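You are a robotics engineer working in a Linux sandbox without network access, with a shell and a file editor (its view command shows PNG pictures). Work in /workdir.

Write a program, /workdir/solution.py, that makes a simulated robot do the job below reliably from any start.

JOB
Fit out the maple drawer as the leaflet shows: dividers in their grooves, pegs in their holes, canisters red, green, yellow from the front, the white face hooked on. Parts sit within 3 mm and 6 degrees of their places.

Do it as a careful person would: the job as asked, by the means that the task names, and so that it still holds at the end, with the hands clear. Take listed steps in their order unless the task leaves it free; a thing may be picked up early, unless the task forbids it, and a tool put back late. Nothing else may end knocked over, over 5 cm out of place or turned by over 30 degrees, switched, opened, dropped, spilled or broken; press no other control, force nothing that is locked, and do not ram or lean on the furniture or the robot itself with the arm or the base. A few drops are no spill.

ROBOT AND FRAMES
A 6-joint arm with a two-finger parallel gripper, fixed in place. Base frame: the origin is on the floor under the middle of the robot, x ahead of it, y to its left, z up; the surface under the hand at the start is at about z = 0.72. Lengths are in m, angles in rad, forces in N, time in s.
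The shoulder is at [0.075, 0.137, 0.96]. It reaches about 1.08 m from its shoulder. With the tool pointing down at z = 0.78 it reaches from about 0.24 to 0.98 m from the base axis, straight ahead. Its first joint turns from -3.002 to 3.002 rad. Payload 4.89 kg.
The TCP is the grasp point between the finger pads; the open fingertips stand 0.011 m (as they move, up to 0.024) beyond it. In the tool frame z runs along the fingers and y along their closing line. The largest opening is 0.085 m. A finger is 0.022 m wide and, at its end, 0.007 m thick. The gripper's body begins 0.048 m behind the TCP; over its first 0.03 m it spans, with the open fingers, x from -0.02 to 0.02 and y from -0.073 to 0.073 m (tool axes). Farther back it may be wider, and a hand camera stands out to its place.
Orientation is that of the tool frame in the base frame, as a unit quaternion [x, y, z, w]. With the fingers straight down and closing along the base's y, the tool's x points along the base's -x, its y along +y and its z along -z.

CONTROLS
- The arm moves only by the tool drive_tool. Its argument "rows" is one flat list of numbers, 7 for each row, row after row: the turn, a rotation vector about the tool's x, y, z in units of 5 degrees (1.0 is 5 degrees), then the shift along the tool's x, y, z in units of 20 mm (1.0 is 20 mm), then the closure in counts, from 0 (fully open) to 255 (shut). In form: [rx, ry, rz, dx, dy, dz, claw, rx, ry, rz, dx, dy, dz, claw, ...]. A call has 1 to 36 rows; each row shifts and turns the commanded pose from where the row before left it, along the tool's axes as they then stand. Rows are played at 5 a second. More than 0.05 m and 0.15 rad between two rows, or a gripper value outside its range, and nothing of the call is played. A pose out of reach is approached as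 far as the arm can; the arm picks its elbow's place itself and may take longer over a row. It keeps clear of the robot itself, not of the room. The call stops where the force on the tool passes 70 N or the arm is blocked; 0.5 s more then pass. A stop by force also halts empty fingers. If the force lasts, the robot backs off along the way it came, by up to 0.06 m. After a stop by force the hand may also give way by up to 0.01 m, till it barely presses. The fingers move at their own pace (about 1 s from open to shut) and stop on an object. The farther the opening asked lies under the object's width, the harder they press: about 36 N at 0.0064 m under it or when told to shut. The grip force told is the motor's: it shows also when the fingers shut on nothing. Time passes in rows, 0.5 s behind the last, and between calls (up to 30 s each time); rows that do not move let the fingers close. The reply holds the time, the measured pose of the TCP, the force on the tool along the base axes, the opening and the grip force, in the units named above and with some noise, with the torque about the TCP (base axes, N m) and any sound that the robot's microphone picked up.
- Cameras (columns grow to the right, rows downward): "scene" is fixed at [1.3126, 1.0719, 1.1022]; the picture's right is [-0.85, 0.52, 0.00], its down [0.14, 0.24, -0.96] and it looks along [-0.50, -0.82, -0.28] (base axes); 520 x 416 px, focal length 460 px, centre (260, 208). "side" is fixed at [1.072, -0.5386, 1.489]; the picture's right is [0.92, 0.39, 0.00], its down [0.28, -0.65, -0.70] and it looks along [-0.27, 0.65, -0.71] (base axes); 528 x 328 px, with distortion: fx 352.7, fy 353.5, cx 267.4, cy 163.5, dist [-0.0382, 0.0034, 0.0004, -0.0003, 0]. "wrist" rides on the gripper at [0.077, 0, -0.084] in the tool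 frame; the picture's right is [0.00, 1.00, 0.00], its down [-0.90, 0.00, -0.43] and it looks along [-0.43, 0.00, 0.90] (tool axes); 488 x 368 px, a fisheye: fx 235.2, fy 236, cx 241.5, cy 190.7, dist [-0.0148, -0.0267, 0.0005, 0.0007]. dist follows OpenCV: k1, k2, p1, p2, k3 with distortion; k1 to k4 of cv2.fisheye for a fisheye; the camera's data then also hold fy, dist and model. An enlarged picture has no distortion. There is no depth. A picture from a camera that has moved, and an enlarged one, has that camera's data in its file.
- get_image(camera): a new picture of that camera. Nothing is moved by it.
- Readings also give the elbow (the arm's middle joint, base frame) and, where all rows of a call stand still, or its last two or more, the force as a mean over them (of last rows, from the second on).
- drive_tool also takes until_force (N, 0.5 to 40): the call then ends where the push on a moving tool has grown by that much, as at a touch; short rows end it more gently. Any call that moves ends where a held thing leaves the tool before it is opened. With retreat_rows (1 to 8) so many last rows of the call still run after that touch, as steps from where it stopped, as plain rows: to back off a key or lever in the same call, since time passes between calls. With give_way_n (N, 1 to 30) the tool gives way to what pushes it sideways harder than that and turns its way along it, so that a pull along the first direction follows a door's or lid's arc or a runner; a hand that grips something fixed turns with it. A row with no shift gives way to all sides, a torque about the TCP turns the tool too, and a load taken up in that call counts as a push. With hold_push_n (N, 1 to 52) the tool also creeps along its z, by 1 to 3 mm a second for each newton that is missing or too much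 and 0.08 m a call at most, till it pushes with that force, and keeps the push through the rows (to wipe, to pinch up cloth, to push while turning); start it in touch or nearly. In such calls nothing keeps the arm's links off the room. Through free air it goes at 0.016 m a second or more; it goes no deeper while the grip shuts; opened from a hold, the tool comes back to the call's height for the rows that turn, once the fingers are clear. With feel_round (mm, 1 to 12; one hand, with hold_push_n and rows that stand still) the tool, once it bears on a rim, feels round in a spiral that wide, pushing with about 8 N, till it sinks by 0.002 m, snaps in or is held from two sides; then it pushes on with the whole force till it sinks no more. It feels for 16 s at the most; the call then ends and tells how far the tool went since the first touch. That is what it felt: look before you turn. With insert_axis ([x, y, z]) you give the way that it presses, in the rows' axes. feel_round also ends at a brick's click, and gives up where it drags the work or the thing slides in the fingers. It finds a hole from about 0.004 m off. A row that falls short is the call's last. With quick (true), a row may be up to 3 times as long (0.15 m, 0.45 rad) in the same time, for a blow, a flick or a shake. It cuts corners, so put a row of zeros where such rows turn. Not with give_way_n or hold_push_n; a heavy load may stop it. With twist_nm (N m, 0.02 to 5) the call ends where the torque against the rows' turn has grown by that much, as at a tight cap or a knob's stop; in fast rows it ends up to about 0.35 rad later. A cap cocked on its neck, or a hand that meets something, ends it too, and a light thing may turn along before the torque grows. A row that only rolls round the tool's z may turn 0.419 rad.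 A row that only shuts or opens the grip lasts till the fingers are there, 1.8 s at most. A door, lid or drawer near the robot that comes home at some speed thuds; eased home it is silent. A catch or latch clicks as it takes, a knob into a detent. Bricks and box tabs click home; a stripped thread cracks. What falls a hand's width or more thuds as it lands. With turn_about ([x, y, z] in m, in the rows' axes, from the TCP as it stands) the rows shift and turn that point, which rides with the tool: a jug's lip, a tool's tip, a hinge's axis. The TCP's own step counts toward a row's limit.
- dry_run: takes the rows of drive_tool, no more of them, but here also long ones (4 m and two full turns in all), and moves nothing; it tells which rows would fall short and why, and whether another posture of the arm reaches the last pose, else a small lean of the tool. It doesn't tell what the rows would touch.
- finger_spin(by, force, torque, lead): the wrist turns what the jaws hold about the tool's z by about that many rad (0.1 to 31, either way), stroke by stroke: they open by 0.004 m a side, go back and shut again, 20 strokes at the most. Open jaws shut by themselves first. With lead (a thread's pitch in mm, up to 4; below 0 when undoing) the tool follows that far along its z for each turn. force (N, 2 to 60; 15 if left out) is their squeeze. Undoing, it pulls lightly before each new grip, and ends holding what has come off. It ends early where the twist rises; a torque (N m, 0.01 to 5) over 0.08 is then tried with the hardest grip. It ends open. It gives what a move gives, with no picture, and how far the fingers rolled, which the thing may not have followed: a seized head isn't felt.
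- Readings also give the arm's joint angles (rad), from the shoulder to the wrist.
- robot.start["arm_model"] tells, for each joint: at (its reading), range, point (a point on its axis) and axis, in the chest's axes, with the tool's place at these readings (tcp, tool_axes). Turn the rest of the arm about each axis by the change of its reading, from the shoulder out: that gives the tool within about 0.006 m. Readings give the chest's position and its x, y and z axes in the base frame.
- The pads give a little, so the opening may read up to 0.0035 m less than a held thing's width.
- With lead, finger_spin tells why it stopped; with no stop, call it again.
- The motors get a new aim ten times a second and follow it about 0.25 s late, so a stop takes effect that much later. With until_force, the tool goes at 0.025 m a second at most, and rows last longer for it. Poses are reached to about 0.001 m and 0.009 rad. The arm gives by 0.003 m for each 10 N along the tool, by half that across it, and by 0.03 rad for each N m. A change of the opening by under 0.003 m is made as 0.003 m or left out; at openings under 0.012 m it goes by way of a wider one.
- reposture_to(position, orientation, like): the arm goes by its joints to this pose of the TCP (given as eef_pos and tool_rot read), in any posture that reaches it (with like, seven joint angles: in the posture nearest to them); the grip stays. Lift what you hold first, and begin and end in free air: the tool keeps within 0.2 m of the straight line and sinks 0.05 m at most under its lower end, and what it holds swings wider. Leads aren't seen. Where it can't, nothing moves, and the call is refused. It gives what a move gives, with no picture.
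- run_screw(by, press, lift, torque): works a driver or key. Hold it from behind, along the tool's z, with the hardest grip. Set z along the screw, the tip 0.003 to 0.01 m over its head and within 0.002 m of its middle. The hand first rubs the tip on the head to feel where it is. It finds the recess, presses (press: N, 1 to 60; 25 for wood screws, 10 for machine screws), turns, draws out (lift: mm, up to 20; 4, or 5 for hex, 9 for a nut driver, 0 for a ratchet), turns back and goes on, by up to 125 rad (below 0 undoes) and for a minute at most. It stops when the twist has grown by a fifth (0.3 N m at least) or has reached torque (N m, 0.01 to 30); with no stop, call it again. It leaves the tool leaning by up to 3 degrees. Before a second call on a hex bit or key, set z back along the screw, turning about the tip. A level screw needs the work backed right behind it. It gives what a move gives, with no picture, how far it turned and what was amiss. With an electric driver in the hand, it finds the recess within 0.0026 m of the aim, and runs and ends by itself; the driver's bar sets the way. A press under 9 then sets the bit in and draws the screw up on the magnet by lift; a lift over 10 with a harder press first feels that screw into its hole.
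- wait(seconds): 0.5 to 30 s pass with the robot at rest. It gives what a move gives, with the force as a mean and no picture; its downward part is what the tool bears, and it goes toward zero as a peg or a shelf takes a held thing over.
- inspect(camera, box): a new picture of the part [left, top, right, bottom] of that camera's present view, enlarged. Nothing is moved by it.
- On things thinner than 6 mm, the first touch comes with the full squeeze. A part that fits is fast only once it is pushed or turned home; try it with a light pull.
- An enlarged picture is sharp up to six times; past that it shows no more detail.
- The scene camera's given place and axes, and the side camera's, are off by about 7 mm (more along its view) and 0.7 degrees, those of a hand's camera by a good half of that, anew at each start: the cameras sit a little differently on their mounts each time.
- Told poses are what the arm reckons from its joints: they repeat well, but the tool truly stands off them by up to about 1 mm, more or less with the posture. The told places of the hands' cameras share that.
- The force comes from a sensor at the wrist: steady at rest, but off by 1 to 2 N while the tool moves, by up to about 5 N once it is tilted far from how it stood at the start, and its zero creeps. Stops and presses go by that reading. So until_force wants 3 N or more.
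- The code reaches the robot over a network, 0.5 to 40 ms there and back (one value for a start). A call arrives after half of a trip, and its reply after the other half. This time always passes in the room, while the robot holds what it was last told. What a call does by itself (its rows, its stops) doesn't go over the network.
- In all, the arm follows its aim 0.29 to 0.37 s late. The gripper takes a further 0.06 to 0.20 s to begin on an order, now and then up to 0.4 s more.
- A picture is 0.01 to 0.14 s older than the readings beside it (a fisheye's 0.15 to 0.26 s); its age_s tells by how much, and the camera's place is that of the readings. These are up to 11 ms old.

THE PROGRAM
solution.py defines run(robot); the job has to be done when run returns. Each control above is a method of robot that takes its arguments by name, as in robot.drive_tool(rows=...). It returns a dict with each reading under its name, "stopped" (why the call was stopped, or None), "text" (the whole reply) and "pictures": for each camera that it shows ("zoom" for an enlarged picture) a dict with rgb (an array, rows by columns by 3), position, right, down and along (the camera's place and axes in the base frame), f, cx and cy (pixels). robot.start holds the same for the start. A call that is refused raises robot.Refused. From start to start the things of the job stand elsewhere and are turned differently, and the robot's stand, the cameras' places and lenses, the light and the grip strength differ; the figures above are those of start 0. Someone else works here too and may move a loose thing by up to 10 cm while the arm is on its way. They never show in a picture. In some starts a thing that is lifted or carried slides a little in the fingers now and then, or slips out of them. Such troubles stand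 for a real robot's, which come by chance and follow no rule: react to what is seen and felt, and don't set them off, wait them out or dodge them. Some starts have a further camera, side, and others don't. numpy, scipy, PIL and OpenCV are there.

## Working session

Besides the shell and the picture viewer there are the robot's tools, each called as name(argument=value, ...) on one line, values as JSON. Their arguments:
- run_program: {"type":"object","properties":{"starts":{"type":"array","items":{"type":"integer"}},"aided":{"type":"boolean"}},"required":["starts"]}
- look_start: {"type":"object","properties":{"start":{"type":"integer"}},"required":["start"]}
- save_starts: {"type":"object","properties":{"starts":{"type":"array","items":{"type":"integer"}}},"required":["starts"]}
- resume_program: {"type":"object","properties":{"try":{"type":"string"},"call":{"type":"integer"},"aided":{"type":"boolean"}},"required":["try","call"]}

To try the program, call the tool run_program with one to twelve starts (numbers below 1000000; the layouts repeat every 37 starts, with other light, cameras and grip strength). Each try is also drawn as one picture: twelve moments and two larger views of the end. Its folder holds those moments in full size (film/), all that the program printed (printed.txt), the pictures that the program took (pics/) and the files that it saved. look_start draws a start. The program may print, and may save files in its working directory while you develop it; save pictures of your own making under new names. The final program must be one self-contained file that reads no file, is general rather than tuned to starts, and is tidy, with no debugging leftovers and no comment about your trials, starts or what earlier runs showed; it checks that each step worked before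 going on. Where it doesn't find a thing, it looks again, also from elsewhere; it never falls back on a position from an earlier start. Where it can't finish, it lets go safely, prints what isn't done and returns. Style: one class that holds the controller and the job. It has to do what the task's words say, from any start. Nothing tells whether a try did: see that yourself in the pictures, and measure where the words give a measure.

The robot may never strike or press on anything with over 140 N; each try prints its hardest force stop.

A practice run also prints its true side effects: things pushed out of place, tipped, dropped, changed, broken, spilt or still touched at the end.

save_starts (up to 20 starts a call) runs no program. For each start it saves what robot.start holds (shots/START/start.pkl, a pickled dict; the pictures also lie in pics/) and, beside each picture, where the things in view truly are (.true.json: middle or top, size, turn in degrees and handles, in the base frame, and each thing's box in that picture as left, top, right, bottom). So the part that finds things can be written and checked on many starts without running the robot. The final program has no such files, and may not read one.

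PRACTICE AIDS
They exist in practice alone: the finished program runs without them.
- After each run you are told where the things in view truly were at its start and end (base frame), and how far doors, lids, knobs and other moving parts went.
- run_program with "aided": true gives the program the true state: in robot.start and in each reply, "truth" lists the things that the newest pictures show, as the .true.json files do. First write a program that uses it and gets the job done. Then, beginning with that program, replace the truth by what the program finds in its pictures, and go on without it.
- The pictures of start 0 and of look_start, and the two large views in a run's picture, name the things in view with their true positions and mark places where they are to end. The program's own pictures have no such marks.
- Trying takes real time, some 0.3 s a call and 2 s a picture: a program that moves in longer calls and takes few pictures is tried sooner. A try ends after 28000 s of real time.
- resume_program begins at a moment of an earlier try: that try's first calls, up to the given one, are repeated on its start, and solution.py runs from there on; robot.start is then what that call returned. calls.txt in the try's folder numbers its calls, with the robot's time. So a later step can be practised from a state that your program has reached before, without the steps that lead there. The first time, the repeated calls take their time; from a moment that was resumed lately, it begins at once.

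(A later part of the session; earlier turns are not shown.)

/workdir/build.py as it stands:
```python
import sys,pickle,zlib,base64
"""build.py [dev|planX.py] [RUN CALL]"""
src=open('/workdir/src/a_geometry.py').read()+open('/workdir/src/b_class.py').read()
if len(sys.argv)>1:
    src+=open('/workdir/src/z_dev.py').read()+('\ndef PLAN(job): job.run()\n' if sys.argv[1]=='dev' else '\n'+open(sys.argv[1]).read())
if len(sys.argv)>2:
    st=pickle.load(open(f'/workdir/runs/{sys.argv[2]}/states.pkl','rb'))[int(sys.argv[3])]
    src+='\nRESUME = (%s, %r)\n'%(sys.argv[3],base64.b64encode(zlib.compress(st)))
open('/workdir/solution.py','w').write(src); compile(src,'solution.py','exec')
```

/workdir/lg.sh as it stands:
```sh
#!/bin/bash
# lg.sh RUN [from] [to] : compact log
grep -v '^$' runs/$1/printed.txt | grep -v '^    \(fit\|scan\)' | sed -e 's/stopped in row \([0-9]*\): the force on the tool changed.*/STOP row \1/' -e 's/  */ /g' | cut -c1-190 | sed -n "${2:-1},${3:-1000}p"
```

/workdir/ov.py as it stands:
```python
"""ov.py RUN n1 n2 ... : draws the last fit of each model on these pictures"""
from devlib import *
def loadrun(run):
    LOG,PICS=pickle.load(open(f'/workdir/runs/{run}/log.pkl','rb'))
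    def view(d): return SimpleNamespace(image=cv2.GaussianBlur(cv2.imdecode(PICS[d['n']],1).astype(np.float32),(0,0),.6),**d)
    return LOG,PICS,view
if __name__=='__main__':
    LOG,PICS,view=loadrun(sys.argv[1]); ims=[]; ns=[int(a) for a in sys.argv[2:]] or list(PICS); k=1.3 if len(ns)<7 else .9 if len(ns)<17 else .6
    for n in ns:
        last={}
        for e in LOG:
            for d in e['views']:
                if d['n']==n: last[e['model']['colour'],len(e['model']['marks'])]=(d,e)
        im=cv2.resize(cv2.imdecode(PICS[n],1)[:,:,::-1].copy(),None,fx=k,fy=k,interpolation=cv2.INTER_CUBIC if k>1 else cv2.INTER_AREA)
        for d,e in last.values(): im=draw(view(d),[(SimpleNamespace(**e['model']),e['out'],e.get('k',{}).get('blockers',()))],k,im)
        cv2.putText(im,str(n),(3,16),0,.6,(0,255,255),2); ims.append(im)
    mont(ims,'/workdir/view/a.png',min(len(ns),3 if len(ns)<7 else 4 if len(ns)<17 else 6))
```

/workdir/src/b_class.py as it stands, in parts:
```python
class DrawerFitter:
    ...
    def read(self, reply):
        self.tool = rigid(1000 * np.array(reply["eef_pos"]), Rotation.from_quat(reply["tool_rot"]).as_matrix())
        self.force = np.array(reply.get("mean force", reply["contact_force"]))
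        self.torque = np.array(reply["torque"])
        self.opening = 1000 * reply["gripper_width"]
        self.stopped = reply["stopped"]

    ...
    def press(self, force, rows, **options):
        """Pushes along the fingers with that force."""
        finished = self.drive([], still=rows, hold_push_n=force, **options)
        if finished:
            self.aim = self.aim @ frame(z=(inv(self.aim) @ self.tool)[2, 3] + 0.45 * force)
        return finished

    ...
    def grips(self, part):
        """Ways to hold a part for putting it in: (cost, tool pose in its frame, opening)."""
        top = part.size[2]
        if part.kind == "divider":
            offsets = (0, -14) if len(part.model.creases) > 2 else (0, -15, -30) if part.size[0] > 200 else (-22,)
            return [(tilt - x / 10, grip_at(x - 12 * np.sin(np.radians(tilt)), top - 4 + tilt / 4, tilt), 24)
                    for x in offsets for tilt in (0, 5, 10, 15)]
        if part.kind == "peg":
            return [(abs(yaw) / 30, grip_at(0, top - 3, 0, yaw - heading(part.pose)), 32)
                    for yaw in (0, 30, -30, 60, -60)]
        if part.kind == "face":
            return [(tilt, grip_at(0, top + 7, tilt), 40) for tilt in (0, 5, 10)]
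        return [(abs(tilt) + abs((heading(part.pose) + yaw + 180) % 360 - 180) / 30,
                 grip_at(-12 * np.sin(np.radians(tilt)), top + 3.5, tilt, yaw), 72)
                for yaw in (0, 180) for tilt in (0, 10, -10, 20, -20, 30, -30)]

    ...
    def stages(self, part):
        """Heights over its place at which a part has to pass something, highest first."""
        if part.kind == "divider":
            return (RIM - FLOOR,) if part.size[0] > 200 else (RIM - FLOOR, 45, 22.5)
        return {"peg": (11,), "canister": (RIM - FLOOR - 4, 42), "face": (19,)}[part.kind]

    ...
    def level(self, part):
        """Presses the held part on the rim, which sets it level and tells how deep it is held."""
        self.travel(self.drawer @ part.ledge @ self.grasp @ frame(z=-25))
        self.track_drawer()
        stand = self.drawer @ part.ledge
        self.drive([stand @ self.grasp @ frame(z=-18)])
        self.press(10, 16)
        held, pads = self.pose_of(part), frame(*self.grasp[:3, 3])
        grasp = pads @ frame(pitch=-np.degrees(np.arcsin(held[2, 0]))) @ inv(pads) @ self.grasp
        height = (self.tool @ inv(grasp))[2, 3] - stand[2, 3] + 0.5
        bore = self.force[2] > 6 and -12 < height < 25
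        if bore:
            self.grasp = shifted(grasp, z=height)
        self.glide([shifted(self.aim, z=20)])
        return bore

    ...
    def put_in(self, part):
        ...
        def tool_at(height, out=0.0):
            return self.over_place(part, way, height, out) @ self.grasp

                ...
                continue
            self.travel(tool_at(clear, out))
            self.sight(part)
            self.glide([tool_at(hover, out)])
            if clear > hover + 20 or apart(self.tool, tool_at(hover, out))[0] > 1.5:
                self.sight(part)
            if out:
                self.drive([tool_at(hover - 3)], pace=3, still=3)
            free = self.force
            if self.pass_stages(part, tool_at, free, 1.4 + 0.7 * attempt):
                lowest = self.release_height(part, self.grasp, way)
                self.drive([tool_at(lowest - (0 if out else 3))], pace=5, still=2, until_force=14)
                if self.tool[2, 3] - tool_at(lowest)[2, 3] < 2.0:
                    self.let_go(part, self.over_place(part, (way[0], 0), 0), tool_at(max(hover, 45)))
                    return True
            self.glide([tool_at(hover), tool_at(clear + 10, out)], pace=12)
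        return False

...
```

View /workdir/view/a.png

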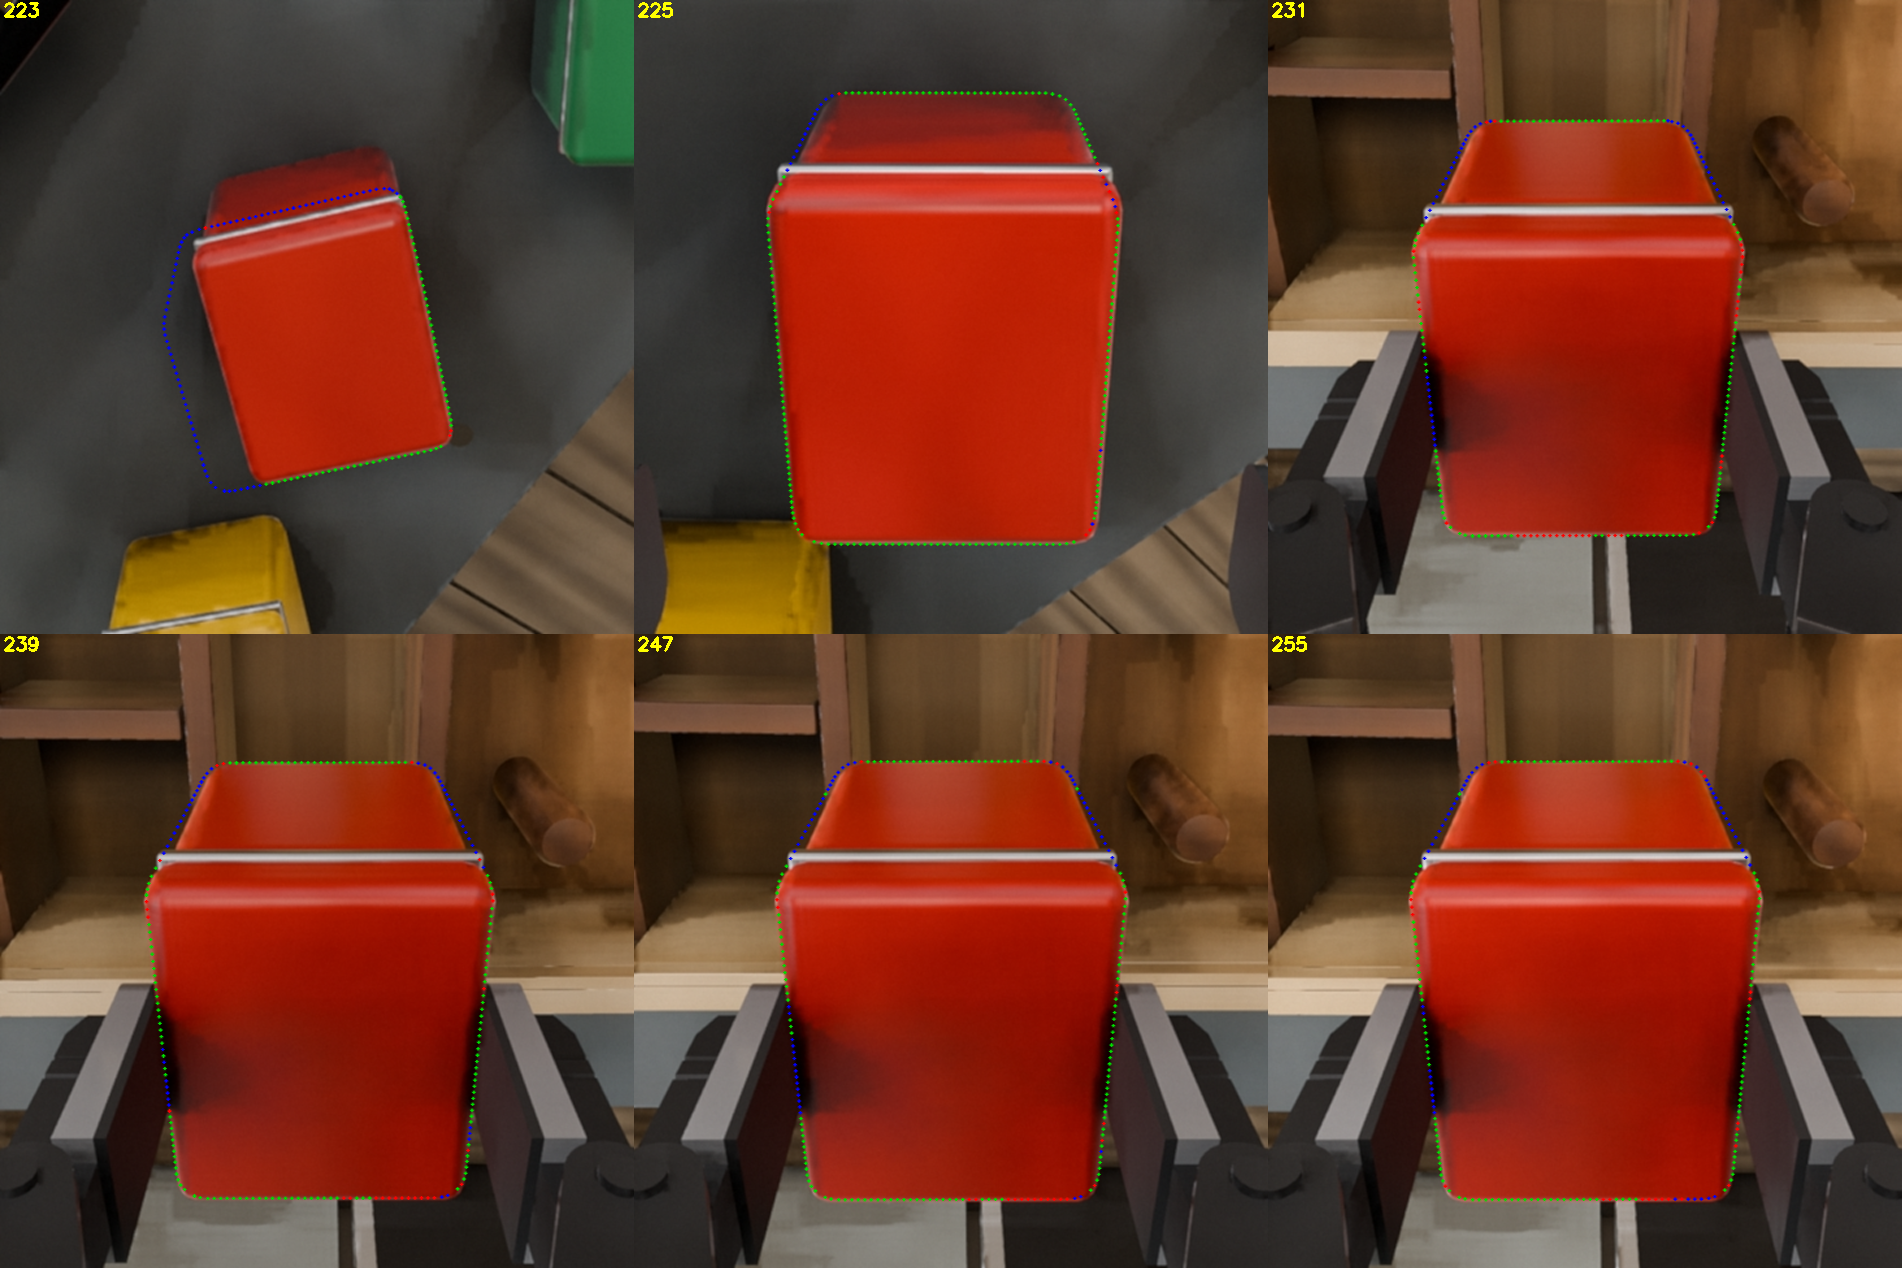

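```bash
cd /workdir && python3 - <<'E'
s=open('src/b_class.py').read()
s=s.replace("tool_at(lowest)[2, 3] < 2.0:","tool_at(lowest)[2, 3] < min(self.stages(part)[-1] / 2.5, 10):")
s=s.replace("top + 3.5, tilt, yaw), 72)","top + 0.5 + abs(tilt) / 5, tilt, yaw), 72)")
open('src/b_class.py','w').write(s)
E
grep STATE runs/015_start18/printed.txt | tail -2; python3 ov.py 015_start18 130 194 197 198 195 134; python3 build.py dev 015_start18 220; sed -n 219,222p runs/015_start18/calls.txt
```

```text
STATE 204
STATE 220
219 326.0 s drive_tool
220 327.5 s drive_tool
221 329.9 s drive_tool
222 329.9 s inspect
```

View /workdir/view/a.png

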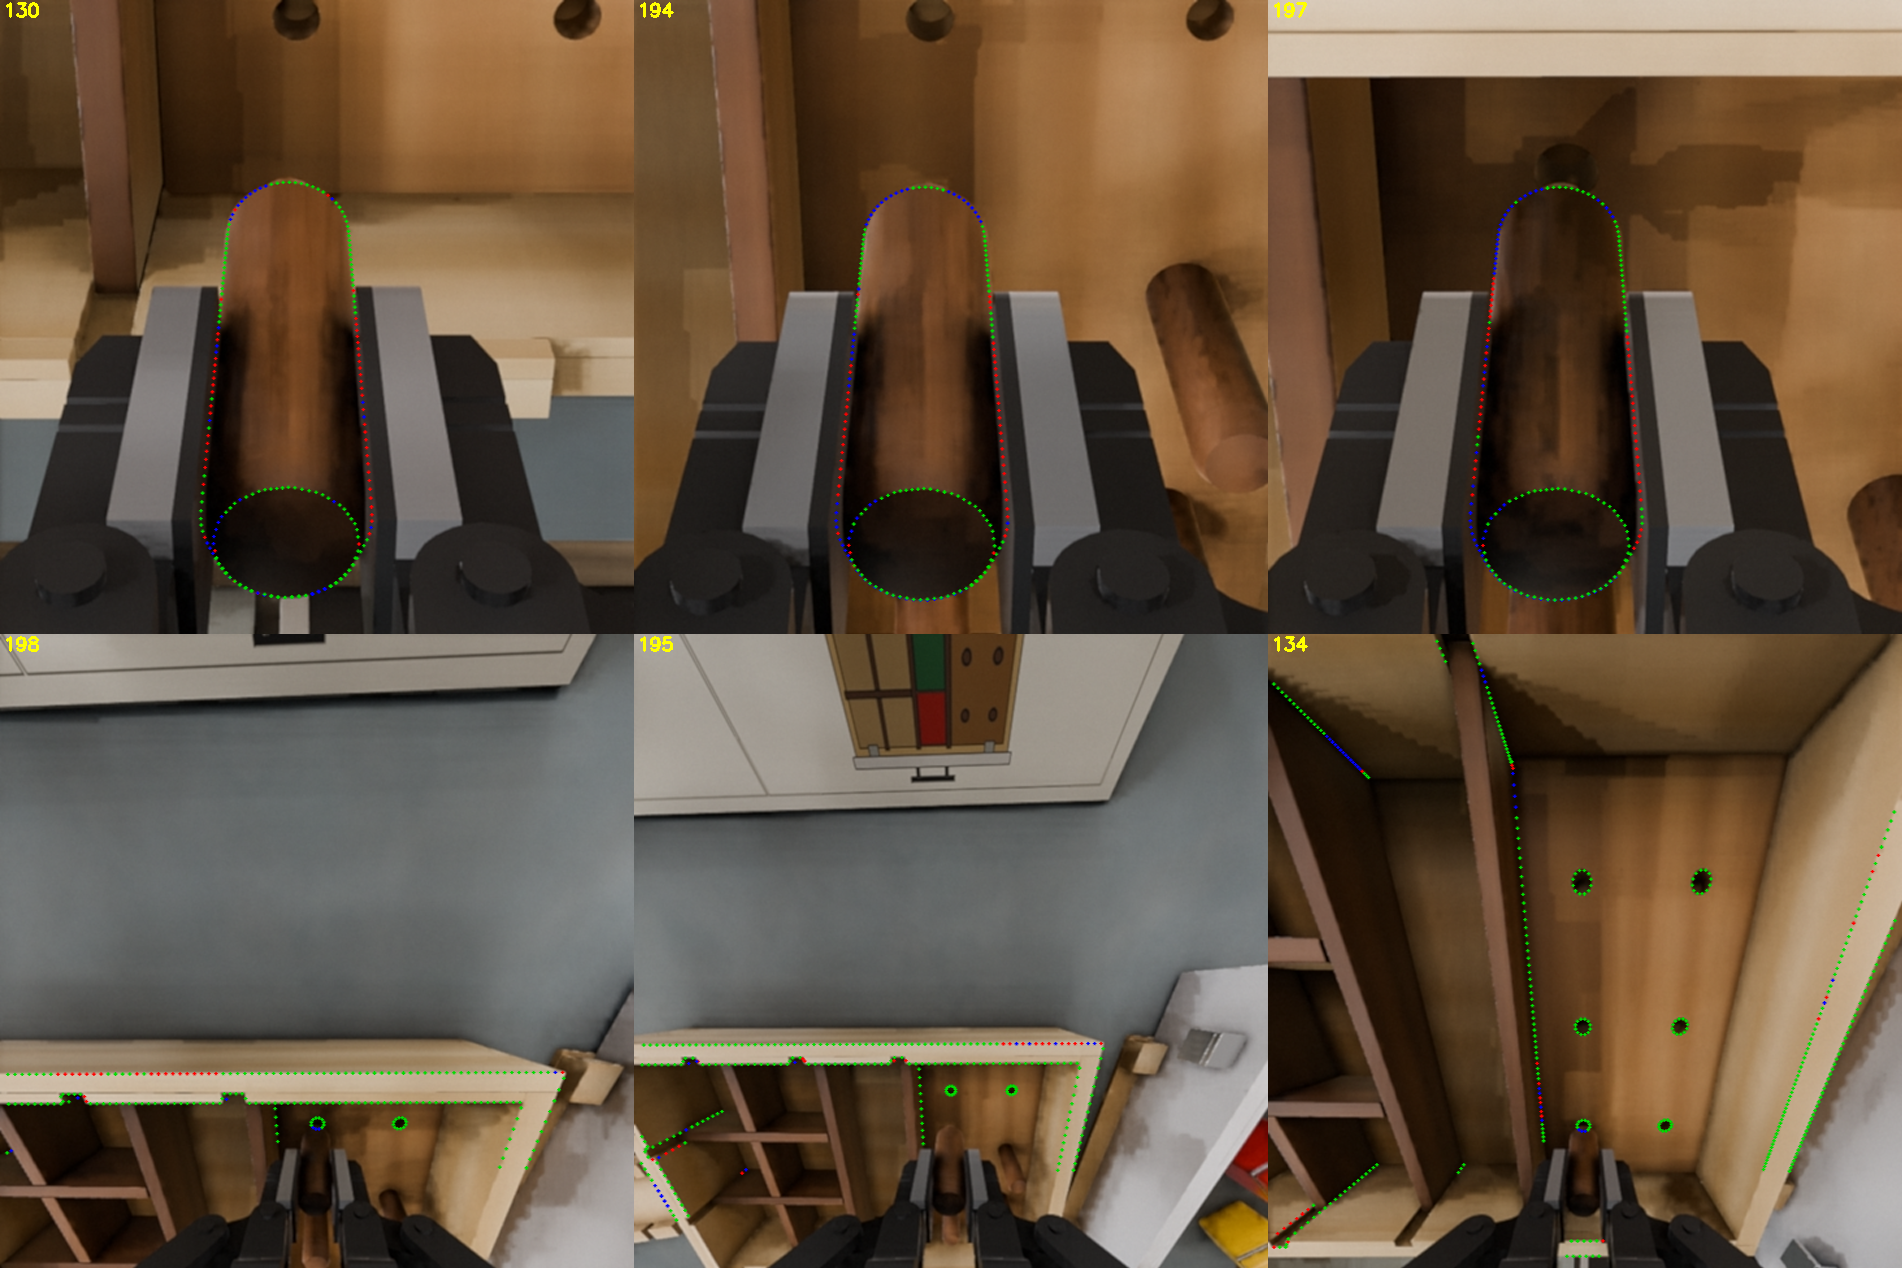

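resume_program(try="015_start18", call=220, aided=true)

```text
start 18: the program ran to its end; ended at 444 s after 76 calls; force stops 0; side effects: td front is still touched; picture: runs/016_start18/film.png
truly, at the start (base frame, m): long notched divider middle [0.79, -0.215, 0.748], turned 101.0 degrees; long plain divider middle [0.782, -0.176, 0.748], turned 101.0 degrees; long plain divider middle [0.798, -0.255, 0.748], turned 101.0 degrees; short notched divider middle [0.813, -0.333, 0.748], turned 101.0 degrees; short notched divider middle [0.805, -0.294, 0.748], turned 101.0 degrees; walnut cup peg middle [0.583, -0.302, 0.759], turned 86.0 degrees; walnut cup peg middle [0.535, -0.298, 0.759], turned 86.0 degrees; walnut cup peg middle [0.587, -0.247, 0.759], turned 86.0 degrees; walnut cup peg middle [0.539, -0.243, 0.759], turned 86.0 degrees; walnut cup peg middle [0.591, -0.192, 0.759], turned 86.0 degrees; walnut cup peg middle [0.543, -0.188, 0.759], turned 86.0 degrees; red canister middle [0.723, 0.454, 0.754], turned 137.0 degrees; green canister middle [0.614, 0.485, 0.754], turned -146.0 degrees; yellow canister middle [0.836, 0.493, 0.754], turned 136.0 degrees; white drawer face middle [0.732, 0.325, 0.771], turned 174.0 degrees; leaflet middle [0.374, 0.037, 0.853], turned 91.0 degrees
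truly, at the end (base frame, m): long notched divider middle [0.715, -0.013, 0.75], turned 90.0 degrees; long plain divider middle [0.715, 0.053, 0.75], turned 90.0 degrees; long plain divider middle [0.715, 0.116, 0.75], turned 90.0 degrees; short notched divider middle [0.75, -0.013, 0.75], turned 179.0 degrees; short notched divider middle [0.681, -0.013, 0.75], turned 179.0 degrees; walnut cup peg middle [0.654, 0.203, 0.763], turned 80.0 degrees; walnut cup peg middle [0.716, 0.148, 0.763], turned 85.0 degrees; walnut cup peg middle [0.653, 0.148, 0.763], turned 68.0 degrees; walnut cup peg middle [0.777, 0.202, 0.763], turned 73.0 degrees; walnut cup peg middle [0.715, 0.202, 0.763], turned 81.0 degrees; walnut cup peg middle [0.777, 0.149, 0.763], turned 85.0 degrees; red canister middle [0.782, 0.085, 0.762], turned 90.0 degrees; green canister middle [0.715, 0.085, 0.762], turned -90.0 degrees; yellow canister middle [0.649, 0.084, 0.762], turned 90.0 degrees; white drawer face middle [0.753, 0.079, 0.859], turned 90.0 degrees; maple drawer box middle [0.715, 0.08, 0.759], turned 90.0 degrees
28 720.04|-0.10 0.01 0.01) d (-0.22 -0.02 0.00|-0.01 -0.00 0.00)
  #284 t424.9 1r [749.4  78.6 913.3] F [-0.3, -0.3, -3.9] T [0.06, -0.03, -0.02] w17.9 
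  #285 t428.7 16r hold_push_n=10 [748.9  78.  895. ] F [-1.06, 0.29, 3.52] T [-0.08, 0.18, -0.01] w17.9 
  #286 t429.9 3r [749.  78. 910.] F [-0.27, -0.51, -3.88] T [0.07, 0.0, -0.03] w17.9 
  grasp (0.77 0.00 96.80|0.00 0.00 0.00) drawer (714.68 79.28 720.04|-0.10 0.01 0.01) False held (748.73 78.77 813.20|-90.49 -0.00 -0.16)
> level white face t430
  #287 t431.1 3r [748.5  78.3 919.8] F [-0.07, -0.24, -4.37] T [0.03, 0.0, -0.03] w17.9 
    fit maple [288] q0.89 (714.85 79.26 720.04|-0.09 0.01 0.01) d (0.16 -0.03 0.00|0.02 -0.00 -0.00)
  #289 t432.0 1r [748.7  78.1 912.6] F [-0.3, -0.1, -3.9] T [0.01, -0.03, 0.0] w17.9 
  #290 t435.9 16r hold_push_n=10 [748.9  78.5 894.9] F [-1.57, -0.02, 3.52] T [0.04, 0.1, -0.02] w17.9 
  #291 t437.1 3r [748.8  78.4 909.7] F [-0.11, -0.22, -3.85] T [0.04, 0.01, -0.03] w17.9 
  grasp (0.77 0.00 96.80|0.00 0.00 0.00) drawer (714.85 79.26 720.04|-0.09 0.01 0.01) False held (748.53 79.17 812.90|-90.00 0.00 -0.16)
> level white face t437
  #292 t438.3 3r [749.   78.5 919.6] F [0.06, -0.37, -4.49] T [0.07, -0.01, -0.04] w17.9 
    fit maple [293] q0.88 (714.83 79.25 720.04|-0.08 0.01 0.01) d (-0.02 -0.01 0.00|0.01 -0.00 -0.00)
  #294 t439.2 1r [749.1  78.7 912.8] F [0.3, 0.1, -4.2] T [0.0, 0.06, -0.02] w17.9 
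  #295 t443.0 16r hold_push_n=10 [749.3  78.6 895. ] F [-1.06, 0.0, 3.48] T [0.03, 0.16, 0.0] w17.9 
  #296 t444.2 3r [749.1  78.6 910.6] F [-0.11, -0.17, -4.35] T [0.03, -0.02, -0.02] w17.9 
  grasp (0.77 0.00 96.80|0.00 0.00 0.00) drawer (714.83 79.25 720.04|-0.08 0.01 0.01) False held (748.83 79.37 813.80|-90.00 0.00 -0.16)
white face: did not go in
Traceback (most recent call last):
  File "solution.py", line 1211, in run
    PLAN(job)
    ~~~~^^^^^
  File "solution.py", line 1217, in PLAN
    def PLAN(job): job.run()
                   ~~~~~~~^^
  File "solution.py", line 1145, in run
    self.fit_part(part)
    ~~~~~~~~~~~~~^^^^^^
  File "solution.py", line 1189, in g
    print('>', name, *[x.name for x in a if hasattr(x, 'name')], 't%.0f' % self.robot.t); r = f(self, *a, **k)
                                                                                              ~^^^^^^^^^^^^^^^
  File "solution.py", line 1136, in fit_part
    raise RuntimeError("did not go in")
RuntimeError: did not go in






























END t444 real 226 done xxxxxxxxxxxxxx-
```

```bash
cd /workdir && python3 - <<'E'
s=open('src/b_class.py').read()
s=s.replace("        self.press(10, 16)\n","        free = self.force\n        self.press(13, 14)\n")
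s=s.replace("bore = self.force[2] > 6 and","bore = self.force[2] - free[2] > 6 and")
open('src/b_class.py','w').write(s)
E
grep STATE runs/016_start18/printed.txt | tail -1; ./lg.sh 016_start18 | sed -n '/fit_part white/,/level/p'; python3 build.py dev 016_start18 $(grep STATE runs/016_start18/printed.txt | tail -1 | cut -d' ' -f2)
```

```text
STATE 270
> fit_part white face t405
> take white face t405
 #271 t406.9 8r [730.8 319. 868.5] F [0.28, 0.47, -0.3] T [0.04, -0.01, -0.02] w40.0 
 #273 t408.1 2r [731.6 319.4 853.4] F [0.0, -0.6, 0.2] T [0.09, 0.02, 0.0] w40.0 
 #274 t410.1 7r until_force=5 [732. 319.4 822.9] F [0.4, -0.4, -0.5] T [0.07, 0.05, 0.0] w40.0 
 #275 t411.5 1r [732. 319.5 823. ] F [0.42, -0.22, -0.43] T [0.11, 0.04, -0.03] w17.9 
 #276 t413.0 4r [731.8 319.4 857.3] F [0.19, -0.13, -4.09] T [-0.03, 0.08, -0.03] w17.9 
 grasp (0.77 0.00 96.80|0.00 0.00 0.00)
> put_in white face t413
> level white face t413
```

resume_program(try="016_start18", call=270, aided=true)

```text
start 18: the program ran to its end; ended at 435 s after 21 calls; force stops 0; side effects: none; picture: runs/017_start18/film.png
truly, at the start (base frame, m): long notched divider middle [0.79, -0.215, 0.748], turned 101.0 degrees; long plain divider middle [0.782, -0.176, 0.748], turned 101.0 degrees; long plain divider middle [0.798, -0.255, 0.748], turned 101.0 degrees; short notched divider middle [0.813, -0.333, 0.748], turned 101.0 degrees; short notched divider middle [0.805, -0.294, 0.748], turned 101.0 degrees; walnut cup peg middle [0.583, -0.302, 0.759], turned 86.0 degrees; walnut cup peg middle [0.535, -0.298, 0.759], turned 86.0 degrees; walnut cup peg middle [0.587, -0.247, 0.759], turned 86.0 degrees; walnut cup peg middle [0.539, -0.243, 0.759], turned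 86.0 degrees; walnut cup peg middle [0.591, -0.192, 0.759], turned 86.0 degrees; walnut cup peg middle [0.543, -0.188, 0.759], turned 86.0 degrees; red canister middle [0.723, 0.454, 0.754], turned 137.0 degrees; green canister middle [0.614, 0.485, 0.754], turned -146.0 degrees; yellow canister middle [0.836, 0.493, 0.754], turned 136.0 degrees; white drawer face middle [0.732, 0.325, 0.771], turned 174.0 degrees; leaflet middle [0.374, 0.037, 0.853], turned 91.0 degrees
truly, at the end (base frame, m): long notched divider middle [0.715, -0.013, 0.75], turned 90.0 degrees; long plain divider middle [0.715, 0.053, 0.75], turned 90.0 degrees; long plain divider middle [0.715, 0.116, 0.75], turned 90.0 degrees; short notched divider middle [0.75, -0.013, 0.75], turned 179.0 degrees; short notched divider middle [0.681, -0.013, 0.75], turned 179.0 degrees; walnut cup peg middle [0.654, 0.203, 0.763], turned 80.0 degrees; walnut cup peg middle [0.716, 0.148, 0.763], turned 85.0 degrees; walnut cup peg middle [0.653, 0.148, 0.763], turned 68.0 degrees; walnut cup peg middle [0.777, 0.202, 0.763], turned 73.0 degrees; walnut cup peg middle [0.715, 0.202, 0.763], turned 81.0 degrees; walnut cup peg middle [0.777, 0.149, 0.763], turned 85.0 degrees; red canister middle [0.782, 0.085, 0.762], turned 90.0 degrees; green canister middle [0.715, 0.085, 0.762], turned -90.0 degrees; yellow canister middle [0.649, 0.084, 0.762], turned 90.0 degrees; white drawer face middle [0.841, 0.078, 0.774], turned 90.0 degrees; maple drawer box middle [0.715, 0.08, 0.759], turned 90.0 degrees
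-6.25 0.00 -0.01) d (0.02 0.14 0.11|0.06 0.00 -0.00)
  #273 t408.1 2r [731.5 319.9 853.9] F [0.2, -0.5, 0.1] T [0.07, 0.03, -0.01] w40.0 
  #274 t410.2 7r until_force=5 [731.4 319.8 822.8] F [0.2, -0.6, -0.5] T [0.09, 0.03, 0.0] w40.0 
  #275 t411.6 1r [731.4 319.9 822.8] F [0.3, -0.47, -0.12] T [0.12, 0.04, -0.03] w17.9 
  #276 t413.0 4r [731.5 319.7 857.8] F [0.27, -0.16, -4.22] T [-0.01, 0.07, -0.05] w17.9 
  grasp (0.35 0.00 96.42|0.00 0.00 0.00)
> put_in white face t413
> level white face t413
  #277 t416.9 16r [749.2  78.2 918.7] F [0.06, -0.22, -4.4] T [-0.02, 0.0, -0.05] w17.9 
    fit maple [278] q0.84 (715.67 80.75 720.04|-0.55 0.01 0.01) d (0.96 1.55 0.00|-0.36 -0.00 0.00)
  #279 t417.8 1r [749.7  79.3 912.3] F [0.5, -0.2, -4.0] T [0.04, 0.07, -0.02] w17.9 
  #280 t421.2 14r hold_push_n=13 [749.9  79.  894.5] F [0.17, -0.97, 5.95] T [0.01, 0.07, -0.02] w17.9 
  #281 t422.4 3r [749.5  79.7 908.1] F [0.05, 0.01, -3.92] T [0.01, 0.02, -0.03] w17.9 
  grasp (0.35 0.00 96.97|0.00 0.16 0.00) drawer (715.67 80.75 720.04|-0.55 0.01 0.01) True held (749.36 80.19 811.13|-90.40 0.08 -0.08)
  #282 t424.5 7r [845.3  78.9 849.6] F [0.23, 0.03, -4.34] T [0.02, -0.01, -0.02] w17.9 
> sight white face t424
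    fit white [283] q0.89 (844.66 78.83 752.92|-90.42 0.02 -0.16) d (-0.71 -1.01 0.00|0.00 0.00 -0.00)
    fit white [283] q0.85 (844.56 78.84 752.93|-90.42 0.02 -0.16) d (-0.01 -0.10 0.00|-0.00 0.00 -0.00)
    fit maple [284] q0.76 (714.22 79.41 720.04|-0.20 0.01 0.01) d (-1.44 -1.35 0.00|0.35 -0.00 -0.00)
  grasp (1.06 1.11 96.96|0.00 0.16 0.00) drawer (714.22 79.41 720.04|-0.20 0.01 0.01) 1.3199019448326883 held (844.44 78.84 752.93|-90.42 0.02 -0.16)
  TRUTH white drawer face [0.849, 0.079, 0.798] 90.0 0 [0.753, 0.844]
  #285 t425.9 3r [844.7  77.8 850.4] F [-0.37, 0.09, -3.47] T [0.0, -0.04, -0.02] w17.9 
  #286 t427.7 6r [836.6  77.7 847.1] F [0.96, -0.52, -4.14] T [0.07, 0.06, 0.07] w17.9 
  #287 t429.3 5r [836.7  77.6 835.2] F [0.33, -1.01, -4.44] T [0.19, -0.02, 0.02] w17.9 
  #288 t430.9 5r until_force=14 [837.   77.6 825.6] F [0.13, 0.19, 0.18] T [0.05, 0.08, 0.01] w17.9 
> let_go white face t431
  #289 t432.8 1r [837.   77.6 825.7] F [0.31, -0.4, -0.83] T [0.07, 0.07, -0.02] w27.6 
  #290 t434.2 4r [836.6  77.8 864.7] F [-0.02, -0.45, -0.21] T [0.07, 0.02, -0.03] w27.6 
> is_seated white face t434
  #291 t435.4 3r [836.9  77.8 984.1] F [0.3, 0.0, -0.4] T [0.01, 0.04, -0.03] w27.6 






























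END t435 real 68 done xxxxxxxxxxxxxxx
```

```bash
cd /workdir && ./lg.sh 017_start18 | cut -c1-170; python3 ov.py 017_start18
```

```text
STATE 270
> fit_part white face t405
> take white face t405
 #271 t406.9 8r [730.9 318.7 868.5] F [0.23, 0.5, -0.37] T [0.05, -0.03, -0.02] w40.0 
 #273 t408.1 2r [731.5 319.9 853.9] F [0.2, -0.5, 0.1] T [0.07, 0.03, -0.01] w40.0 
 #274 t410.2 7r until_force=5 [731.4 319.8 822.8] F [0.2, -0.6, -0.5] T [0.09, 0.03, 0.0] w40.0 
 #275 t411.6 1r [731.4 319.9 822.8] F [0.3, -0.47, -0.12] T [0.12, 0.04, -0.03] w17.9 
 #276 t413.0 4r [731.5 319.7 857.8] F [0.27, -0.16, -4.22] T [-0.01, 0.07, -0.05] w17.9 
 grasp (0.35 0.00 96.42|0.00 0.00 0.00)
> put_in white face t413
> level white face t413
 #277 t416.9 16r [749.2 78.2 918.7] F [0.06, -0.22, -4.4] T [-0.02, 0.0, -0.05] w17.9 
 #279 t417.8 1r [749.7 79.3 912.3] F [0.5, -0.2, -4.0] T [0.04, 0.07, -0.02] w17.9 
 #280 t421.2 14r hold_push_n=13 [749.9 79. 894.5] F [0.17, -0.97, 5.95] T [0.01, 0.07, -0.02] w17.9 
 #281 t422.4 3r [749.5 79.7 908.1] F [0.05, 0.01, -3.92] T [0.01, 0.02, -0.03] w17.9 
 grasp (0.35 0.00 96.97|0.00 0.16 0.00) drawer (715.67 80.75 720.04|-0.55 0.01 0.01) True held (749.36 80.19 811.13|-90.40 0.08 -0.08)
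 #282 t424.5 7r [845.3 78.9 849.6] F [0.23, 0.03, -4.34] T [0.02, -0.01, -0.02] w17.9 
> sight white face t424
 grasp (1.06 1.11 96.96|0.00 0.16 0.00) drawer (714.22 79.41 720.04|-0.20 0.01 0.01) 1.3199019448326883 held (844.44 78.84 752.93|-90.42 0.02 -0.16)
 TRUTH white drawer face [0.849, 0.079, 0.798] 90.0 0 [0.753, 0.844]
 #285 t425.9 3r [844.7 77.8 850.4] F [-0.37, 0.09, -3.47] T [0.0, -0.04, -0.02] w17.9 
 #286 t427.7 6r [836.6 77.7 847.1] F [0.96, -0.52, -4.14] T [0.07, 0.06, 0.07] w17.9 
 #287 t429.3 5r [836.7 77.6 835.2] F [0.33, -1.01, -4.44] T [0.19, -0.02, 0.02] w17.9 
 #288 t430.9 5r until_force=14 [837. 77.6 825.6] F [0.13, 0.19, 0.18] T [0.05, 0.08, 0.01] w17.9 
> let_go white face t431
 #289 t432.8 1r [837. 77.6 825.7] F [0.31, -0.4, -0.83] T [0.07, 0.07, -0.02] w27.6 
 #290 t434.2 4r [836.6 77.8 864.7] F [-0.02, -0.45, -0.21] T [0.07, 0.02, -0.03] w27.6 
> is_seated white face t434
 #291 t435.4 3r [836.9 77.8 984.1] F [0.3, 0.0, -0.4] T [0.01, 0.04, -0.03] w27.6 
END t435 real 68 done xxxxxxxxxxxxxxx
```

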